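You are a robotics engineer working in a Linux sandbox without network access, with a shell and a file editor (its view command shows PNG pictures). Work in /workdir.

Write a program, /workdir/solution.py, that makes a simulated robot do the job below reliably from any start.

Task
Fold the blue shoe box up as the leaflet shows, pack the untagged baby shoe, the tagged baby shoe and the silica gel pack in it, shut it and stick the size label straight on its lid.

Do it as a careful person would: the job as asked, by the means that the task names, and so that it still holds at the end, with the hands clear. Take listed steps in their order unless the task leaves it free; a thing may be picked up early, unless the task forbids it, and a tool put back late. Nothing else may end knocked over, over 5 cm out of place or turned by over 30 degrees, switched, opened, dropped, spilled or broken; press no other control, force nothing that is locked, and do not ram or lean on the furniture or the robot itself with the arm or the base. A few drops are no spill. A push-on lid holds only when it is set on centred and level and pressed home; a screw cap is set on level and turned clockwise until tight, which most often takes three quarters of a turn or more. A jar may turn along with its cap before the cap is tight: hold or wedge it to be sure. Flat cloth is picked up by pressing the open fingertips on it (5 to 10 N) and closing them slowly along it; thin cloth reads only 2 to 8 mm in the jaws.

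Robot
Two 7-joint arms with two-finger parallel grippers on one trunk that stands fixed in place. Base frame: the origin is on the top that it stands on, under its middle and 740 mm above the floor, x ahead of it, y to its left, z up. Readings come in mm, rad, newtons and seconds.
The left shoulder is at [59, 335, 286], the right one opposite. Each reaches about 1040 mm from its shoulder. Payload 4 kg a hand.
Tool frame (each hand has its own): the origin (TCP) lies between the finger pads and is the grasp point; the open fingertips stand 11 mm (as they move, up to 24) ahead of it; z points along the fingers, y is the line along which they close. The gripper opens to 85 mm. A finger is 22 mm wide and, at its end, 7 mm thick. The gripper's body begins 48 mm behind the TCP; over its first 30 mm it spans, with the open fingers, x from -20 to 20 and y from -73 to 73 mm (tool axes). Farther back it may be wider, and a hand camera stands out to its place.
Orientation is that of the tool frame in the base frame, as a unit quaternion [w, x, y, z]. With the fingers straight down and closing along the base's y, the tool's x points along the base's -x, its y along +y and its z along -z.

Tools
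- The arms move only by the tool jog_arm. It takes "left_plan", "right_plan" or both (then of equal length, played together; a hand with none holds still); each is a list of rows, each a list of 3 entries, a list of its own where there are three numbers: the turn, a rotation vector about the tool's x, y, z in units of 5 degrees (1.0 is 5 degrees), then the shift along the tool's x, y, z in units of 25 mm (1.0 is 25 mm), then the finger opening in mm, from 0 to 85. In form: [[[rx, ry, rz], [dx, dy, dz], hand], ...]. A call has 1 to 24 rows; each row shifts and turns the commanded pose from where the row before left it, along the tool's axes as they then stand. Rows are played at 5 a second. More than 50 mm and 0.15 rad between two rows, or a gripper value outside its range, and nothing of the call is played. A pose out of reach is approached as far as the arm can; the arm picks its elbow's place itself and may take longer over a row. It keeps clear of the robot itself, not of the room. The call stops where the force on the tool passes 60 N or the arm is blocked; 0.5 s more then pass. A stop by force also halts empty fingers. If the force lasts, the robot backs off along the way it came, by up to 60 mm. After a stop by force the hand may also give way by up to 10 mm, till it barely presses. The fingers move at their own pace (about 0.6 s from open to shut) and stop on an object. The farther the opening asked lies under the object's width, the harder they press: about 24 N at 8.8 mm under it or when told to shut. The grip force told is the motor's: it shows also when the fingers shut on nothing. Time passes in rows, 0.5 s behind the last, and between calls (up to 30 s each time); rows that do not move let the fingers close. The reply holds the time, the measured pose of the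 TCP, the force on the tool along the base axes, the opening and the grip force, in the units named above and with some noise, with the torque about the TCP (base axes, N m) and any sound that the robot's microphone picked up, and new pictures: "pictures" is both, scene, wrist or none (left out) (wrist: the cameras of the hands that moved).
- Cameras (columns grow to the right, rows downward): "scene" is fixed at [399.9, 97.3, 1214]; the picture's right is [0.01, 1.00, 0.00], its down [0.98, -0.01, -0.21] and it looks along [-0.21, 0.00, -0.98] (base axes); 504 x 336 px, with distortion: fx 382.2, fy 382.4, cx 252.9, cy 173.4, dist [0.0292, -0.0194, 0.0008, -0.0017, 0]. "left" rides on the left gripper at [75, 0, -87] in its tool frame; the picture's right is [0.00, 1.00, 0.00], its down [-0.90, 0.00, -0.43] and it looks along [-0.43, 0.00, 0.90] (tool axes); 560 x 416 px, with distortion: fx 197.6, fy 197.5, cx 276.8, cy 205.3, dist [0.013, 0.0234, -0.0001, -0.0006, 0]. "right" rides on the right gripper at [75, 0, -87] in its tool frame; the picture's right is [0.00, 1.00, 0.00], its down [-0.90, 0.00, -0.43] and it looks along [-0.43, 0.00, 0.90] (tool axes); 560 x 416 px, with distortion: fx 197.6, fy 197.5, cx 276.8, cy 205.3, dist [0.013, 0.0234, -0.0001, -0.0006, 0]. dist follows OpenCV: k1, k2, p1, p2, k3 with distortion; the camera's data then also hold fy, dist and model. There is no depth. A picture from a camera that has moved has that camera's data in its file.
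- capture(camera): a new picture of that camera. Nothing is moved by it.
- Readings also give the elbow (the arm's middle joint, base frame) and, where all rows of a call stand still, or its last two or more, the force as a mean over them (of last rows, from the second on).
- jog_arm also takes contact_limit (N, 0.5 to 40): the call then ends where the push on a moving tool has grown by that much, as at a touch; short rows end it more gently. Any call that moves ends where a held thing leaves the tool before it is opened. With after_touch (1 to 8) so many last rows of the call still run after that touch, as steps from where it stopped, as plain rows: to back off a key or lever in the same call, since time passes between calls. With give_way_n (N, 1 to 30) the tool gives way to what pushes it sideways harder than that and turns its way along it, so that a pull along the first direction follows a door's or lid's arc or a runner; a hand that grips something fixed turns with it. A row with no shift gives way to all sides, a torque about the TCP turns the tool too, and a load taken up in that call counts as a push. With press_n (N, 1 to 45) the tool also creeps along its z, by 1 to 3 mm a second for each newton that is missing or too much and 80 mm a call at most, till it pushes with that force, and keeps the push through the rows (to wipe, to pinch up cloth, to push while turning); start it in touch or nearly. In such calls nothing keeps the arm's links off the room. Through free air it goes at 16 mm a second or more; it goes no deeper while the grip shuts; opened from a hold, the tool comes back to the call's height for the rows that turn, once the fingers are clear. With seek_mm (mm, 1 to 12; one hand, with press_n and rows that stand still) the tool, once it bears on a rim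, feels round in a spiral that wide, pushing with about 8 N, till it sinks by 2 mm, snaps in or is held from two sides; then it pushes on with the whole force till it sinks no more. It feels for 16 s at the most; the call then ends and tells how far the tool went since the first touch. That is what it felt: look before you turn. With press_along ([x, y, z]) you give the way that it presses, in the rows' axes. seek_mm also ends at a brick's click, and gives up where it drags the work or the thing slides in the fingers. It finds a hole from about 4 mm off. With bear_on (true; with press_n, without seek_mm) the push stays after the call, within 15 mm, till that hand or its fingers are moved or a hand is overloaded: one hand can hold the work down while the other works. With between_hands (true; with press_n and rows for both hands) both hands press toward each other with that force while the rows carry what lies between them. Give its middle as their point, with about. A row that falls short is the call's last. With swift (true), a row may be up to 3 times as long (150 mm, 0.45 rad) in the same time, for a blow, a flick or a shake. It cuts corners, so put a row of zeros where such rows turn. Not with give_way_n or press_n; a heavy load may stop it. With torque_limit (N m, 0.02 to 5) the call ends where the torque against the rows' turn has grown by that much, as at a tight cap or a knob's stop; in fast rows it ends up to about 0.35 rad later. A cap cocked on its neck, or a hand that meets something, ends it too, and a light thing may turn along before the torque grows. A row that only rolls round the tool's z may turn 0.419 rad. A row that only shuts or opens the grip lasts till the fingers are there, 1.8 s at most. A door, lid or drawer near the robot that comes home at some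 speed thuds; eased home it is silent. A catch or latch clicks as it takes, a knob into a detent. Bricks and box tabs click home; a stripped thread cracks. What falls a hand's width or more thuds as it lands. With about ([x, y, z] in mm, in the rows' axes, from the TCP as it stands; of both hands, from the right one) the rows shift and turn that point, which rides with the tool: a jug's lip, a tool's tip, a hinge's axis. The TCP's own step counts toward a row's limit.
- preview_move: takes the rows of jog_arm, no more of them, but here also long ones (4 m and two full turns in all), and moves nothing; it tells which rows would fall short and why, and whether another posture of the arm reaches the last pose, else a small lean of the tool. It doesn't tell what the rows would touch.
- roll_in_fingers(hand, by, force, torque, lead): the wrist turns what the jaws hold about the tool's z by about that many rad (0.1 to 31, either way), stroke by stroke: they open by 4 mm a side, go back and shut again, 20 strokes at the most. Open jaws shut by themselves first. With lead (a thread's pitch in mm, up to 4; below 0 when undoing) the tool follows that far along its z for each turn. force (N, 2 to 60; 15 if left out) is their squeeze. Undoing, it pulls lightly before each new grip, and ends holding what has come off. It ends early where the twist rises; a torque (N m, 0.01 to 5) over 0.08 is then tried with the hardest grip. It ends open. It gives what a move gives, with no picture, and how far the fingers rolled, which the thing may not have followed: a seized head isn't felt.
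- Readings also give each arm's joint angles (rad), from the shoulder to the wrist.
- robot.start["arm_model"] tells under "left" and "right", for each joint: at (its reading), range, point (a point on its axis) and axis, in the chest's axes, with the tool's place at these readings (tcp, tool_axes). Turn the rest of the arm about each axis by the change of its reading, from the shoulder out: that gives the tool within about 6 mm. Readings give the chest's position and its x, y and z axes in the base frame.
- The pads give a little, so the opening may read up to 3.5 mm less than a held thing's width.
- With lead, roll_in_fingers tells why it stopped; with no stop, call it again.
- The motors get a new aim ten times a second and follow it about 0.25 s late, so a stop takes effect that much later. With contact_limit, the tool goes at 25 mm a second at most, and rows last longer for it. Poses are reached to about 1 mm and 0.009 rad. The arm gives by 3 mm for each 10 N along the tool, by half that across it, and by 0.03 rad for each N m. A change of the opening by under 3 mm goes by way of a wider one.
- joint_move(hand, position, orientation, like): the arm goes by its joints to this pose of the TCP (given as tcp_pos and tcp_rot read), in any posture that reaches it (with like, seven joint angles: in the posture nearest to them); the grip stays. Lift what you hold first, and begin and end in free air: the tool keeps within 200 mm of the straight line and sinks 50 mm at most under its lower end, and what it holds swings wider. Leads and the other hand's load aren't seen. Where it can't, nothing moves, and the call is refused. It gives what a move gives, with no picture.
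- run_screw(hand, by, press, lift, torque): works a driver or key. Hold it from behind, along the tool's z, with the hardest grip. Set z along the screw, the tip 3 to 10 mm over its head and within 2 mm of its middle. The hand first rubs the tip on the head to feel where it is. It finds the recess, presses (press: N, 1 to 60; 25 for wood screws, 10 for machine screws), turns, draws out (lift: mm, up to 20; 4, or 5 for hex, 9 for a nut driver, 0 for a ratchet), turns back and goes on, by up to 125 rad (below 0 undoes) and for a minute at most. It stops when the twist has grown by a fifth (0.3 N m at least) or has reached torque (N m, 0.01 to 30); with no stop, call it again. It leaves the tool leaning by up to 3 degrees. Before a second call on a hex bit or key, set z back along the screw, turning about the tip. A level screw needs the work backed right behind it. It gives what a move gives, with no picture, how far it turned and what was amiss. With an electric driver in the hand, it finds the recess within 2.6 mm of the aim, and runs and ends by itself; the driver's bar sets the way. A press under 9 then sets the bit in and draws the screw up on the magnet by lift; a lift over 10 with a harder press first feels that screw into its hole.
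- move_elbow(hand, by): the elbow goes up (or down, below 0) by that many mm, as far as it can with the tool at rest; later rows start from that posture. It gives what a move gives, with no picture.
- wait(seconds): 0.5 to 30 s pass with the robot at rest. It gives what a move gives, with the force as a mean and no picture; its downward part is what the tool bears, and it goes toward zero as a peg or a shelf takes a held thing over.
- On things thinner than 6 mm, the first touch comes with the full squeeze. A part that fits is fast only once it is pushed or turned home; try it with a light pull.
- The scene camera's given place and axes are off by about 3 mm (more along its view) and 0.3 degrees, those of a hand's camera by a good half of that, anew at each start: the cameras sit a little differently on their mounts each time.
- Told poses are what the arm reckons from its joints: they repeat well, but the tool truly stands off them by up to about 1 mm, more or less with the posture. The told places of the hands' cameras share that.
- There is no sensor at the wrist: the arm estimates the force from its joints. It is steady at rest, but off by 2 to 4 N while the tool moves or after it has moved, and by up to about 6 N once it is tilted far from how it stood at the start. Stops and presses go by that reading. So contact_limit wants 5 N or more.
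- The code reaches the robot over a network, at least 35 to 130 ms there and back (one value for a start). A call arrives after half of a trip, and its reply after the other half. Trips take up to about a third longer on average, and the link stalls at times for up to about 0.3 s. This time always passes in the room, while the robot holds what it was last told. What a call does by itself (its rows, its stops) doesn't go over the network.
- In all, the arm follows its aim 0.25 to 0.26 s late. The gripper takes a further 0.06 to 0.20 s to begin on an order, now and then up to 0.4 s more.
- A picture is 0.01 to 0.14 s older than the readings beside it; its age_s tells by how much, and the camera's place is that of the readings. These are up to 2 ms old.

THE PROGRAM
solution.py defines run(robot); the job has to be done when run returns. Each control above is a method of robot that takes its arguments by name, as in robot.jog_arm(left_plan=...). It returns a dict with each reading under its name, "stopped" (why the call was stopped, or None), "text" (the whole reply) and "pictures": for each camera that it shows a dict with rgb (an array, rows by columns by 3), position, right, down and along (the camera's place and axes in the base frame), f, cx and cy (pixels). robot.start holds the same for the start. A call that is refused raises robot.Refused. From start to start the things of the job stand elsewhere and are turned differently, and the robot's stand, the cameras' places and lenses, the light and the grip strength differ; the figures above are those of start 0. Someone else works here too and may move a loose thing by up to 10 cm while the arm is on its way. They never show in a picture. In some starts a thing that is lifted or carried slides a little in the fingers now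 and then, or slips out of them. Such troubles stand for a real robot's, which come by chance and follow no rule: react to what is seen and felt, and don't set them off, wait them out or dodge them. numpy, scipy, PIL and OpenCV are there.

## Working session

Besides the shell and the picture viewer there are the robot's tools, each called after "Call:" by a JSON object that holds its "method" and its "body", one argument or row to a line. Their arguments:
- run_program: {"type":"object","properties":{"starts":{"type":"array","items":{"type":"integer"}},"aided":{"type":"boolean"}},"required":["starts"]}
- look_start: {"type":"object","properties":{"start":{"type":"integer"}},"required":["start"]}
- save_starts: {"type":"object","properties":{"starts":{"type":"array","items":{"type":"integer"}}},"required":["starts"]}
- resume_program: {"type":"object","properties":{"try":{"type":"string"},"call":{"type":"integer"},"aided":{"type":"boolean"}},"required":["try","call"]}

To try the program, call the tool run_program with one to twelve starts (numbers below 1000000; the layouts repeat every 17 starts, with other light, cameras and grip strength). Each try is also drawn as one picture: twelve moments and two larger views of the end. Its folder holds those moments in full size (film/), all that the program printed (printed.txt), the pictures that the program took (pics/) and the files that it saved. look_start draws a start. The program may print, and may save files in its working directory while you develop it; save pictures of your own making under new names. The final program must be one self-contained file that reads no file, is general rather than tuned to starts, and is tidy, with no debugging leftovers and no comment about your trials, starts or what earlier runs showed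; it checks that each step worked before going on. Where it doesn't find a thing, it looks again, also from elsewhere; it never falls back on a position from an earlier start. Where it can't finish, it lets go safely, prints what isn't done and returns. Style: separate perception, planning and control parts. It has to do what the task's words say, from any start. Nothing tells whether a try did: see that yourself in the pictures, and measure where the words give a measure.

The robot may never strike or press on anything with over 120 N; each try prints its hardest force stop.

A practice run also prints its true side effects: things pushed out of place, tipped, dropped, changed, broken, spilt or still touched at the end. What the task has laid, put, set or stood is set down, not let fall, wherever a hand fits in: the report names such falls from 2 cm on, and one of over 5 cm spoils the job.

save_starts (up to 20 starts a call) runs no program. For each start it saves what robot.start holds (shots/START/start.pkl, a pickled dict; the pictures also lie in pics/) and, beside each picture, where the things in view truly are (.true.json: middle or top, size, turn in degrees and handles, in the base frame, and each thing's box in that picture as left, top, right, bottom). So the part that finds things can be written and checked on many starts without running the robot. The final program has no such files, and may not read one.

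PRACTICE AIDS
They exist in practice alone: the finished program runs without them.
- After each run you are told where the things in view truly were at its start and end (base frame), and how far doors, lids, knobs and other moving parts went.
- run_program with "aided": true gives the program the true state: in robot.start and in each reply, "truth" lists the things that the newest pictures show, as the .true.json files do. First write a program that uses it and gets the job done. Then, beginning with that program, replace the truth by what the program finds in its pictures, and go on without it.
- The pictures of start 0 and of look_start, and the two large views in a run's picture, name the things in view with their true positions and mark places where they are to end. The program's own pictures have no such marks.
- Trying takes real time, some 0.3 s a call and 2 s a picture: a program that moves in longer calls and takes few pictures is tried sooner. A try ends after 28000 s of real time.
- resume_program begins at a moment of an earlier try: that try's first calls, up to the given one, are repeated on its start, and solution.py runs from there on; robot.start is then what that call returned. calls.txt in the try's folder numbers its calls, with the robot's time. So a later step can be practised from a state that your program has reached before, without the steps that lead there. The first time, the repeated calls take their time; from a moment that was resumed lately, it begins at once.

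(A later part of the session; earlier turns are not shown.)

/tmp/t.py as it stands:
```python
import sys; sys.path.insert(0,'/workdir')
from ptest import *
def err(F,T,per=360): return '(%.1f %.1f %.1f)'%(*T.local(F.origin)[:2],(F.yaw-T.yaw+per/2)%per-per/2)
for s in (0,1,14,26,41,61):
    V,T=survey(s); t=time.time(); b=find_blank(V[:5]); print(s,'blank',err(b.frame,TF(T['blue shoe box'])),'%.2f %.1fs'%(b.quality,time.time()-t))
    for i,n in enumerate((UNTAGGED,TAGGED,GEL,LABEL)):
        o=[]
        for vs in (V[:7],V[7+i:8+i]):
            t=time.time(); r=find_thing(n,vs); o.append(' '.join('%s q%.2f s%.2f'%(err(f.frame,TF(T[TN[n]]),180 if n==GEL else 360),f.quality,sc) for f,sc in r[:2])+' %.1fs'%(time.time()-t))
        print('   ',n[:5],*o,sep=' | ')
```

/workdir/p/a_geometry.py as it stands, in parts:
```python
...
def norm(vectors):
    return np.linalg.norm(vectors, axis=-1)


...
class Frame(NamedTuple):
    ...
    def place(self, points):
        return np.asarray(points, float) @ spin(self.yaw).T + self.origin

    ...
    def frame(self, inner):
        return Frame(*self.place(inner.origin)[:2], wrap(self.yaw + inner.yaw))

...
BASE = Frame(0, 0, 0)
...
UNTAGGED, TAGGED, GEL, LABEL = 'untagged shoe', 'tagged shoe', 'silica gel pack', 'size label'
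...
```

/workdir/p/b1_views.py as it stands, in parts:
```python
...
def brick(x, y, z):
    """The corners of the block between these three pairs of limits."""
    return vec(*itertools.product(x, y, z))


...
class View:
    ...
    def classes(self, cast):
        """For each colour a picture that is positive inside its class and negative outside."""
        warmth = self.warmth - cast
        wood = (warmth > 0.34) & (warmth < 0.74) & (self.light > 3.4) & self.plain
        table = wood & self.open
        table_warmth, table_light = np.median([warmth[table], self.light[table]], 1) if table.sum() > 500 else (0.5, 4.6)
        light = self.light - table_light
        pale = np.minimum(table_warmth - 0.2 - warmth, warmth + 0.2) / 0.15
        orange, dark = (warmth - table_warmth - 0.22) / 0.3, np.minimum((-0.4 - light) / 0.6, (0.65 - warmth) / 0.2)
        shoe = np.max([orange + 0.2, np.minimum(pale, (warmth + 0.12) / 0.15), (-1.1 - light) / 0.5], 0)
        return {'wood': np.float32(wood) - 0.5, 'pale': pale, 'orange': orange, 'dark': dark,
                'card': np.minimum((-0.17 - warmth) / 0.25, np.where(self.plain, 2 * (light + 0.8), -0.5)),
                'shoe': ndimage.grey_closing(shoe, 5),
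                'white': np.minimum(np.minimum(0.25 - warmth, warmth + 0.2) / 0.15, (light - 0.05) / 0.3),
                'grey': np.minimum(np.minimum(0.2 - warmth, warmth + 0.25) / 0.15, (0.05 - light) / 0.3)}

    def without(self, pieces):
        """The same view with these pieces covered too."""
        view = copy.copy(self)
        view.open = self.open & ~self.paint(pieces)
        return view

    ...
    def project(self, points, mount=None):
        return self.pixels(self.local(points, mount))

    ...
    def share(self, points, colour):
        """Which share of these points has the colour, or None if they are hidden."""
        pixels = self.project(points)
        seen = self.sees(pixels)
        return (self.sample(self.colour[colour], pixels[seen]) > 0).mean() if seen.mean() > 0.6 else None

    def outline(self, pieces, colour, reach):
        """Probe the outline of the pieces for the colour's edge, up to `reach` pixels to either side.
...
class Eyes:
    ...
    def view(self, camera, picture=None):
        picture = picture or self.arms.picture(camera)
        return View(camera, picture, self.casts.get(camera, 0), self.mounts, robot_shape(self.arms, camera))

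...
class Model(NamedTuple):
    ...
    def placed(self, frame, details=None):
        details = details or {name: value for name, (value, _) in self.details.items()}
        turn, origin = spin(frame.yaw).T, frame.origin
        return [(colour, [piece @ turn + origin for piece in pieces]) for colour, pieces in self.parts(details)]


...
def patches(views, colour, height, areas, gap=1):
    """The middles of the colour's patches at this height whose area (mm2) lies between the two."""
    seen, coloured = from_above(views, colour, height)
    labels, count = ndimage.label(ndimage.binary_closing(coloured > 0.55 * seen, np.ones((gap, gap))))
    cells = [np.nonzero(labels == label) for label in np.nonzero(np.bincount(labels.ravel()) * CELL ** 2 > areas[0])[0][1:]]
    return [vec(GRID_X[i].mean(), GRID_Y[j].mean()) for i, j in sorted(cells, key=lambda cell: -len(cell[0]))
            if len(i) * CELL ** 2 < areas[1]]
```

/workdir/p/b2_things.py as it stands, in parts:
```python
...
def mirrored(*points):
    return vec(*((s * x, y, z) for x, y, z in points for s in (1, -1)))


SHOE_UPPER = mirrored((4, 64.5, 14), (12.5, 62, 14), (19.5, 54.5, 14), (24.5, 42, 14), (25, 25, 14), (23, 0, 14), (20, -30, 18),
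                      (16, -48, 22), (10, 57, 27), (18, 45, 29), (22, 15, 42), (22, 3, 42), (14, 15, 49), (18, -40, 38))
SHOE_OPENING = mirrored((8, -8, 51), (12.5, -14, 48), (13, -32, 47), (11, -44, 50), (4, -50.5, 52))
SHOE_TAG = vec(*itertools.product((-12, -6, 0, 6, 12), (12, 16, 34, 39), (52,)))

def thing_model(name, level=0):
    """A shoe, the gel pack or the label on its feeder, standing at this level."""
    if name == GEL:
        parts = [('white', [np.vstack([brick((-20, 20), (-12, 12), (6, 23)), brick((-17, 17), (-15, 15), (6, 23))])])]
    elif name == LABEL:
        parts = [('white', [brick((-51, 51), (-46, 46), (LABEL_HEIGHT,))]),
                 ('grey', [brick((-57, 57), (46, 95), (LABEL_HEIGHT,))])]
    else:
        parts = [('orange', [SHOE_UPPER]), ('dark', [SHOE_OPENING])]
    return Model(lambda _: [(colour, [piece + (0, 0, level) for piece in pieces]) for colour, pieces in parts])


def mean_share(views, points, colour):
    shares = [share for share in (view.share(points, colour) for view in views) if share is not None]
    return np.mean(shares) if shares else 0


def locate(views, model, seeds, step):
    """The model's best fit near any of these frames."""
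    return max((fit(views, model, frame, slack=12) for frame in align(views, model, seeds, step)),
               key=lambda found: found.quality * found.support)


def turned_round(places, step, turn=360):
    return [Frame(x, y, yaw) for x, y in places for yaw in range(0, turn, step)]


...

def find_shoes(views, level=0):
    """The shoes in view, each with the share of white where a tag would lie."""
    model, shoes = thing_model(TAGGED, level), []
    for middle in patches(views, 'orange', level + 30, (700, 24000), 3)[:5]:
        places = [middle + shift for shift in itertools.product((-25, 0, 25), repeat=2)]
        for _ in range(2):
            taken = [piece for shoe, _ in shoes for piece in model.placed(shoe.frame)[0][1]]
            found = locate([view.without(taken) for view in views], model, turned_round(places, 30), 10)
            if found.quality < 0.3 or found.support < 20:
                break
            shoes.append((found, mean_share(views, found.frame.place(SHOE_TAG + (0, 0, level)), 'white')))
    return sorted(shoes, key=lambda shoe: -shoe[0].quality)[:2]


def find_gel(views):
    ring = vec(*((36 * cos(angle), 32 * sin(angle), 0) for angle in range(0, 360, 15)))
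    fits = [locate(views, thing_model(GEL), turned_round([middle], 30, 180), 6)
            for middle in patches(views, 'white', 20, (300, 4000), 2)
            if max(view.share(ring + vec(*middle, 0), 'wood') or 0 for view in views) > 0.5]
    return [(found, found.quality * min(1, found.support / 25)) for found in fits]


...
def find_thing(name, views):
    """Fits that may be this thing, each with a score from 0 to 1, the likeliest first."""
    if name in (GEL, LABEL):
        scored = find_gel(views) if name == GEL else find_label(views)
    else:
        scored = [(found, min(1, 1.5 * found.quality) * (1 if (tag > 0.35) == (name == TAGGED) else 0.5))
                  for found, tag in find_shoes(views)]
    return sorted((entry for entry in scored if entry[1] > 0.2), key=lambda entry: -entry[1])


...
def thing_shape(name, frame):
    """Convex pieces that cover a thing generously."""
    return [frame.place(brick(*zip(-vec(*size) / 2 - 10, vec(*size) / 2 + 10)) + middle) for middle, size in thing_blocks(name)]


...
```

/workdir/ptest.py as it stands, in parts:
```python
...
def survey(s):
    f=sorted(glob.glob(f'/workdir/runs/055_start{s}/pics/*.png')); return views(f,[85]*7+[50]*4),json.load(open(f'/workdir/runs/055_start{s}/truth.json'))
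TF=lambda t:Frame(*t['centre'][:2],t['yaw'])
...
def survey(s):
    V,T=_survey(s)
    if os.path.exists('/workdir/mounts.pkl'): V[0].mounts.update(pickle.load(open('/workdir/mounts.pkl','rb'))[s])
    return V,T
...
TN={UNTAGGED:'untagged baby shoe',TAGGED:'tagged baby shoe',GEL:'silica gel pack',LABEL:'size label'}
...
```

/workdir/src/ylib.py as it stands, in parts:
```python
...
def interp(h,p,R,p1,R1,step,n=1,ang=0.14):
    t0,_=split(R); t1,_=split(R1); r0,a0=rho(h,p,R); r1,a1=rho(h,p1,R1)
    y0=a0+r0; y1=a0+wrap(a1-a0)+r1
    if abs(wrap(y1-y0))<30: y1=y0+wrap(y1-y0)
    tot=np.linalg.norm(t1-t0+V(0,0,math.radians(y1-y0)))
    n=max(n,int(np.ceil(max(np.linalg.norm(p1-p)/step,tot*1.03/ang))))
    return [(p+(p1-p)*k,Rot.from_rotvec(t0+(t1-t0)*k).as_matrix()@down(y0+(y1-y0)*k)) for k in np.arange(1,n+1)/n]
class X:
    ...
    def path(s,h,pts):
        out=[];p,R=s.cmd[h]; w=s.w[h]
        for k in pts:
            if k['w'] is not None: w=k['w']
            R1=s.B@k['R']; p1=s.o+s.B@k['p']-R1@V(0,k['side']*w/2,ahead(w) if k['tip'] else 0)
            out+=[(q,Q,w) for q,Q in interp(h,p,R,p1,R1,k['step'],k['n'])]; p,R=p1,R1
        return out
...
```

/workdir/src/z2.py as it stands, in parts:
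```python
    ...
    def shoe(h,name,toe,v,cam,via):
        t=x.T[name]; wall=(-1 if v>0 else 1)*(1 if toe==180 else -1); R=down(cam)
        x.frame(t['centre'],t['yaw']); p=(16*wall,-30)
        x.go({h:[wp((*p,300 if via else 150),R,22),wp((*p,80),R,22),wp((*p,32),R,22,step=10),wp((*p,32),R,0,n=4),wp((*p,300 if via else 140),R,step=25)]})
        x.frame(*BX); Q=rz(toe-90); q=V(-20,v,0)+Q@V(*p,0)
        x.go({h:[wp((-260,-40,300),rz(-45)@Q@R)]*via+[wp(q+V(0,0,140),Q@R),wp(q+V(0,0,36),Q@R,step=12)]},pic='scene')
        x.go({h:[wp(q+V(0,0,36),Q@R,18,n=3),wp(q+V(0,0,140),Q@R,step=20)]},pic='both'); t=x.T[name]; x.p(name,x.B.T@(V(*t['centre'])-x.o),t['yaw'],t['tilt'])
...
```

View /workdir/v/a.png

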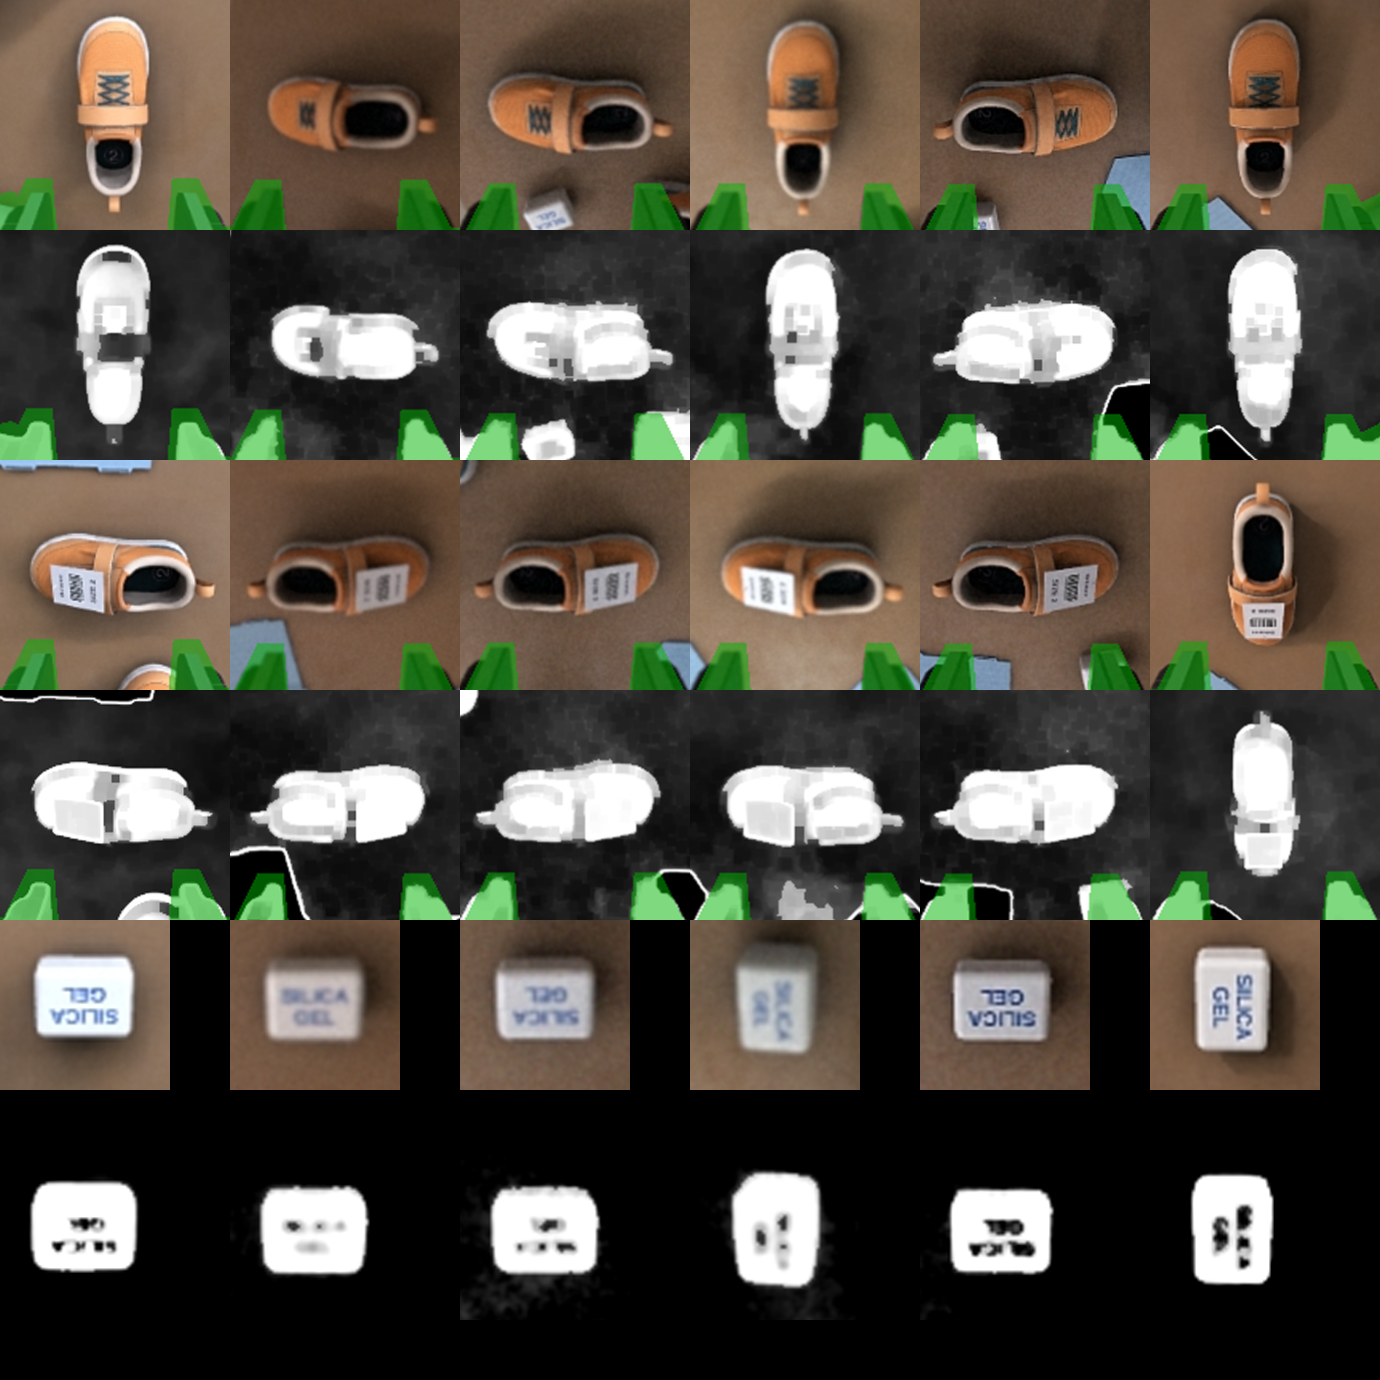

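```bash
cd /workdir; cat > /tmp/t6.py <<'E'
import sys; sys.path.insert(0,'/workdir')
from ptest import *
front=[(5,67,8),(14,64,8),(22,56,8),(26.5,43,8),(27,25,8),(25,5,8),(10,58,27),(19,46,29),(23,15,42),(23,3,42),(14,15,49)]
back=[(25,8,8),(22,-30,8),(19,-48,8),(10,-58,8),(16,-5,51),(19,-15,49),(19,-35,49),(16,-49,53),(6,-56,56)]
opening=[(8,-8,51),(12.5,-14,48),(13,-32,47),(11,-44,50),(4,-50.5,52)]
P0=np.array(front+back+opening,float); n1=len(front); n2=n1+len(back)
def parts(P,F): return [('shoe',[F.place(mirrored(*P[:n1])),F.place(mirrored(*P[n1:n2]))]),('dark',[F.place(mirrored(*P[n2:]))])]
D=[]
for s in (0,1,14,26,41,61):
    V,T=survey(s)
    for n in (UNTAGGED,TAGGED):
        F=TF(T[TN[n]]); o=TF(T[TN[TAGGED if n==UNTAGGED else UNTAGGED]])
        for v in V[3:]:
            if norm(v.position-F.origin)<420:
                v=v.without(thing_shape(TAGGED,o)+([F.place(brick((-17,17),(8,46),(52,53)))] if n==TAGGED else [])); D.append((v,F))
P=P0.copy()
for it in range(7):
    pr=[(v,F,i,v.outline(pc,c,5 if it<3 else 3)) for v,F in D for i,(c,pc) in enumerate(parts(P,F))]
    pr=[p for p in pr if len(p[3][0])]
    def miss(P):
        C=[np.vstack(pc) for c,pc in parts(P,BASE)]
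        return np.concatenate([((v.project(F.place(C[i][a]*(1-sh)+C[i][b]*sh))-e)*nn).sum(1) for v,F,i,(a,b,sh,nn,e,f) in pr])
    f=np.concatenate([p[3][5] for p in pr]); m=miss(P)
    J=np.column_stack([(miss(P+d.reshape(-1,3))-m)/.01 for d in np.eye(P.size)*.01]); w=f/(1+(m/1.5)**2)/2
    P=P+np.linalg.solve((J.T*w)@J+np.eye(P.size)/2.5**2,(P0-P).ravel()/2.5**2-J.T@(w*m)).reshape(-1,3)
    print(len(m),f.mean().round(2),(f&(abs(m)<1.6)).mean().round(2))
for q in (P[:n1],P[n1:n2],P[n2:]): print([tuple(int(round(x)) for x in p) for p in q])
E
python3 /tmp/t6.py
```

```text
3761 0.94 0.57
3785 0.95 0.75
3821 0.95 0.77
3819 0.94 0.8
3808 0.94 0.8
3790 0.94 0.8
3794 0.94 0.8
[(6, 67, 4), (15, 64, 5), (22, 57, 4), (27, 44, 3), (28, 26, 2), (25, 3, 4), (9, 56, 29), (21, 46, 25), (24, 14, 39), (25, 0, 41), (14, 15, 49)]
[(25, 9, 3), (23, -31, 2), (21, -49, 2), (10, -59, 4), (18, -3, 50), (20, -13, 48), (20, -38, 45), (15, -49, 51), (8, -54, 54)]
[(7, -9, 56), (13, -15, 51), (14, -31, 44), (12, -43, 49), (6, -48, 54)]
```

```bash
cd /workdir; python3 - <<'E'
s=open('p/b2_things.py').read()
a=s.index("SHOE_UPPER ="); b=s.index("SHOE_TAG =")
s=s[:a]+'''SHOE_FRONT = mirrored((6, 67, 4), (15, 64, 5), (22, 57, 4), (27, 44, 3), (28, 26, 2), (25, 3, 4), (9, 56, 29), (21, 46, 25),
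                      (24, 14, 39), (25, 0, 41), (14, 15, 49))
SHOE_BACK = mirrored((25, 9, 3), (23, -31, 2), (21, -49, 2), (10, -59, 4), (18, -3, 50), (20, -13, 48), (20, -38, 45),
                     (15, -49, 51), (8, -54, 54))
SHOE_OPENING = mirrored((7, -9, 56), (13, -15, 51), (14, -31, 44), (12, -43, 49), (6, -48, 54))
'''+s[b:]
s=s.replace("[('orange', [SHOE_UPPER]), ('dark', [SHOE_OPENING])]","[('shoe', [SHOE_FRONT, SHOE_BACK]), ('dark', [SHOE_OPENING])]")
s=s.replace("parts = [('white', [np.vstack([brick((-20, 20), (-12, 12), (6, 23)), brick((-17, 17), (-15, 15), (6, 23))])])]","parts = [('pale', [np.vstack([brick((-20, 20), (-12, 12), (2, 23)), brick((-17, 17), (-15, 15), (2, 23))])])]")
a=s.index("def mean_share"); b=s.index("def locate(")
s=s[:a]+'''def mean_share(views, points, colour):
    """Which share of these points has the colour; one half where no view shows them."""
    shares = [share for share in (view.share(points, colour) for view in views) if share is not None]
    return np.mean(shares) if shares else 0.5


'''+s[b:]
a=s.index("def find_shoes"); b=s.index("def find_gel")
s=s[:a]+'''def find_shoes(views):
    model, shoes = thing_model(TAGGED), []
    for middle in patches(views, 'orange', 30, (500, 24000), 3)[:5]:
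        places = [middle + shift for shift in itertools.product((-30, 0, 30), repeat=2)]
        for _ in range(2):
            taken = [piece for shoe in shoes for piece in model.placed(shoe.frame)[0][1]]
            found = locate([view.without(taken) for view in views], model, turned_round(places, 30), 10)
            if found.quality < 0.45 or found.support < 20:
                break
            shoes.append(found)
    return shoes


'''+s[b:]
a=s.index("        scored = [(found, min(1, 1.5"); b=s.index("    return sorted((entry for entry in scored")
s=s[:a]+'''        tags = [(found, mean_share(views, found.frame.place(SHOE_TAG), 'white')) for found in find_shoes(views)]
        scored = [(found, min(1, found.quality / 0.75) * np.interp(tag, (0.15, 0.6), (0.4, 1) if name == TAGGED else (1, 0.25)))
                  for found, tag in tags]
'''+s[b:]
open('p/b2_things.py','w').write(s)
s=open('p/b1_views.py').read()
s=s.replace("'pale': pale, 'orange': orange, 'dark': dark,","'orange': orange, 'dark': dark,").replace("'shoe': ndimage.grey_closing(shoe, 5),","'shoe': ndimage.grey_closing(shoe, 5), 'pale': ndimage.grey_closing(pale, 5),")
open('p/b1_views.py','w').write(s)
E
python3 /tmp/t.py
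```

```text
0 blank (0.7 -0.5 0.2) 0.70 1.1s
    | untag | (-1.4 1.5 0.3) q0.69 s0.76 (-96.4 124.3 121.7) q0.72 s0.24 2.8s | (-0.4 2.4 0.2) q0.85 s1.00 (-96.9 125.8 119.8) q0.75 s0.25 0.5s
    | tagge | (0.0 0.7 0.7) q0.72 s0.97 (-154.1 -17.5 -120.7) q0.69 s0.49 3.0s | (0.3 0.4 0.9) q0.88 s1.00 (-154.8 -17.2 -119.9) q0.79 s0.40 0.5s
    | silic | (0.9 -0.2 -0.4) q0.92 s0.92 (-139.5 -114.5 -0.3) q0.39 s0.39 0.7s | (0.2 -1.2 0.0) q1.00 s1.00 (-166.8 -110.2 53.9) q0.60 s0.60 0.2s
    | size  | (0.3 -0.4 0.7) q0.73 s0.40 (190.2 517.0 53.9) q0.49 s0.26 0.8s | (-0.6 -0.2 0.0) q0.91 s0.91 (-242.3 322.6 86.8) q0.61 s0.27 0.2s
1 blank (-1.1 0.3 -0.3) 0.97 1.1s
    | untag | (0.8 -0.2 0.4) q0.74 s0.99 (-155.1 -25.6 161.4) q0.79 s0.25 2.8s | (0.5 0.0 -1.1) q0.88 s1.00 (-155.8 -24.6 160.8) q0.80 s0.25 0.6s
    | tagge | (0.5 0.4 -0.6) q0.79 s1.00 (-140.0 -71.9 -161.6) q0.74 s0.40 2.9s | (0.7 0.5 -0.3) q0.90 s1.00 (-139.1 -71.8 -161.8) q0.94 s0.40 0.8s
    | silic | (0.2 -0.4 1.1) q0.97 s0.97 1.5s | (-0.0 -0.1 0.9) q1.00 s1.00 0.0s
    | size  | (-0.7 0.4 -0.7) q0.85 s0.78 2.6s | (-0.8 -0.3 0.5) q0.88 s0.88 0.1s
14 blank (-1.2 -0.4 0.3) 0.86 1.9s
    | untag | (2.1 0.4 -1.7) q0.70 s0.93 (-97.3 -114.8 171.8) q0.71 s0.24 4.3s | (1.3 1.5 -0.9) q0.89 s1.00 (3.5 5.5 174.2) q0.71 s0.95 0.5s
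    | tagge | (0.4 -0.8 -0.2) q0.71 s0.94 (-82.0 -128.7 -173.7) q0.70 s0.37 5.3s | (-0.4 0.1 1.2) q0.91 s1.00 (-80.8 -129.2 -172.7) q0.91 s0.40 0.5s
    | silic | (-7.5 1.6 72.6) q0.56 s0.56 0.3s | (-0.2 -0.2 1.2) q1.00 s1.00 (-167.4 76.9 -23.8) q0.53 s0.40 0.1s
    | size  | (0.6 -1.3 -0.0) q0.82 s0.82 2.5s | (-0.4 -0.2 0.1) q0.99 s0.99 0.2s
26 blank (1.3 -1.0 0.5) 0.96 2.1s
    | untag | (-1.2 -2.1 -0.8) q0.80 s0.97 (110.2 -173.6 65.5) q0.69 s0.23 8.4s | (-1.6 -1.4 0.9) q0.88 s1.00 0.7s
    | tagge | (-2.2 0.8 0.5) q0.69 s0.92 (-1287.4 -543.2 25.5) q0.46 s0.57 7.0s | (-2.1 0.6 -0.3) q0.85 s1.00 (106.3 172.7 -66.2) q0.88 s0.87 0.5s
    | silic | (1.8 0.4 2.8) q0.84 s0.84 (494.1 333.4 9.4) q0.30 s0.30 0.6s | (1.3 -0.1 0.6) q1.00 s1.00 (95.7 -300.1 -29.5) q0.47 s0.26 0.1s
    | size  | (0.8 -0.7 -0.4) q0.81 s0.72 3.2s | (1.3 0.3 -0.3) q0.99 s0.99 0.1s
41 blank (-0.3 -0.6 0.2) 0.90 1.6s
    | untag | (0.3 0.6 -0.1) q0.72 s0.96 (166.7 -152.9 81.6) q0.74 s0.45 5.0s | (0.4 -0.3 0.7) q0.88 s1.00 0.4s
    | tagge | (0.3 -0.7 -0.4) q0.74 s0.82 (129.2 185.4 -82.1) q0.72 s0.39 2.9s | (0.2 -0.6 -0.1) q0.93 s1.00 (129.2 185.1 -80.6) q0.77 s0.87 0.5s
    | silic | (1.0 0.5 1.1) q0.95 s0.95 (-101.1 24.5 -76.2) q0.37 s0.37 0.9s | (1.3 0.4 0.2) q1.00 s1.00 (94.1 -124.6 83.5) q0.43 s0.43 0.2s
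    | size  | (-1.7 -0.6 0.1) q0.83 s0.83 (268.9 -156.3 -15.7) q0.29 s0.20 2.1s | (-1.3 -0.8 0.0) q0.99 s0.99 0.2s
61 blank (0.7 -0.5 -0.3) 0.79 1.2s
    | untag | (-0.1 -1.2 0.4) q0.65 s0.72 (-236.3 -91.1 -99.6) q0.67 s0.25 2.8s | (0.2 -0.5 -0.1) q0.90 s1.00 (-236.1 -92.3 -99.1) q0.78 s0.25 0.5s
    | tagge | (0.6 -0.2 -0.6) q0.67 s0.87 (-125.1 219.0 99.4) q0.65 s0.46 2.8s | (1.0 0.6 -0.0) q0.82 s1.00 0.2s
    | silic | (0.1 -0.8 -0.4) q0.91 s0.91 (235.6 241.6 -4.4) q0.53 s0.53 1.3s | (0.1 -0.9 -0.5) q1.00 s1.00 (-40.7 253.6 68.7) q0.36 s0.26 0.1s
    | size  | (-0.5 -0.4 0.3) q0.84 s0.79 (359.9 -871.8 -11.3) q0.51 s0.24 4.0s | (-0.8 -0.4 0.3) q0.88 s0.88 0.2s
```

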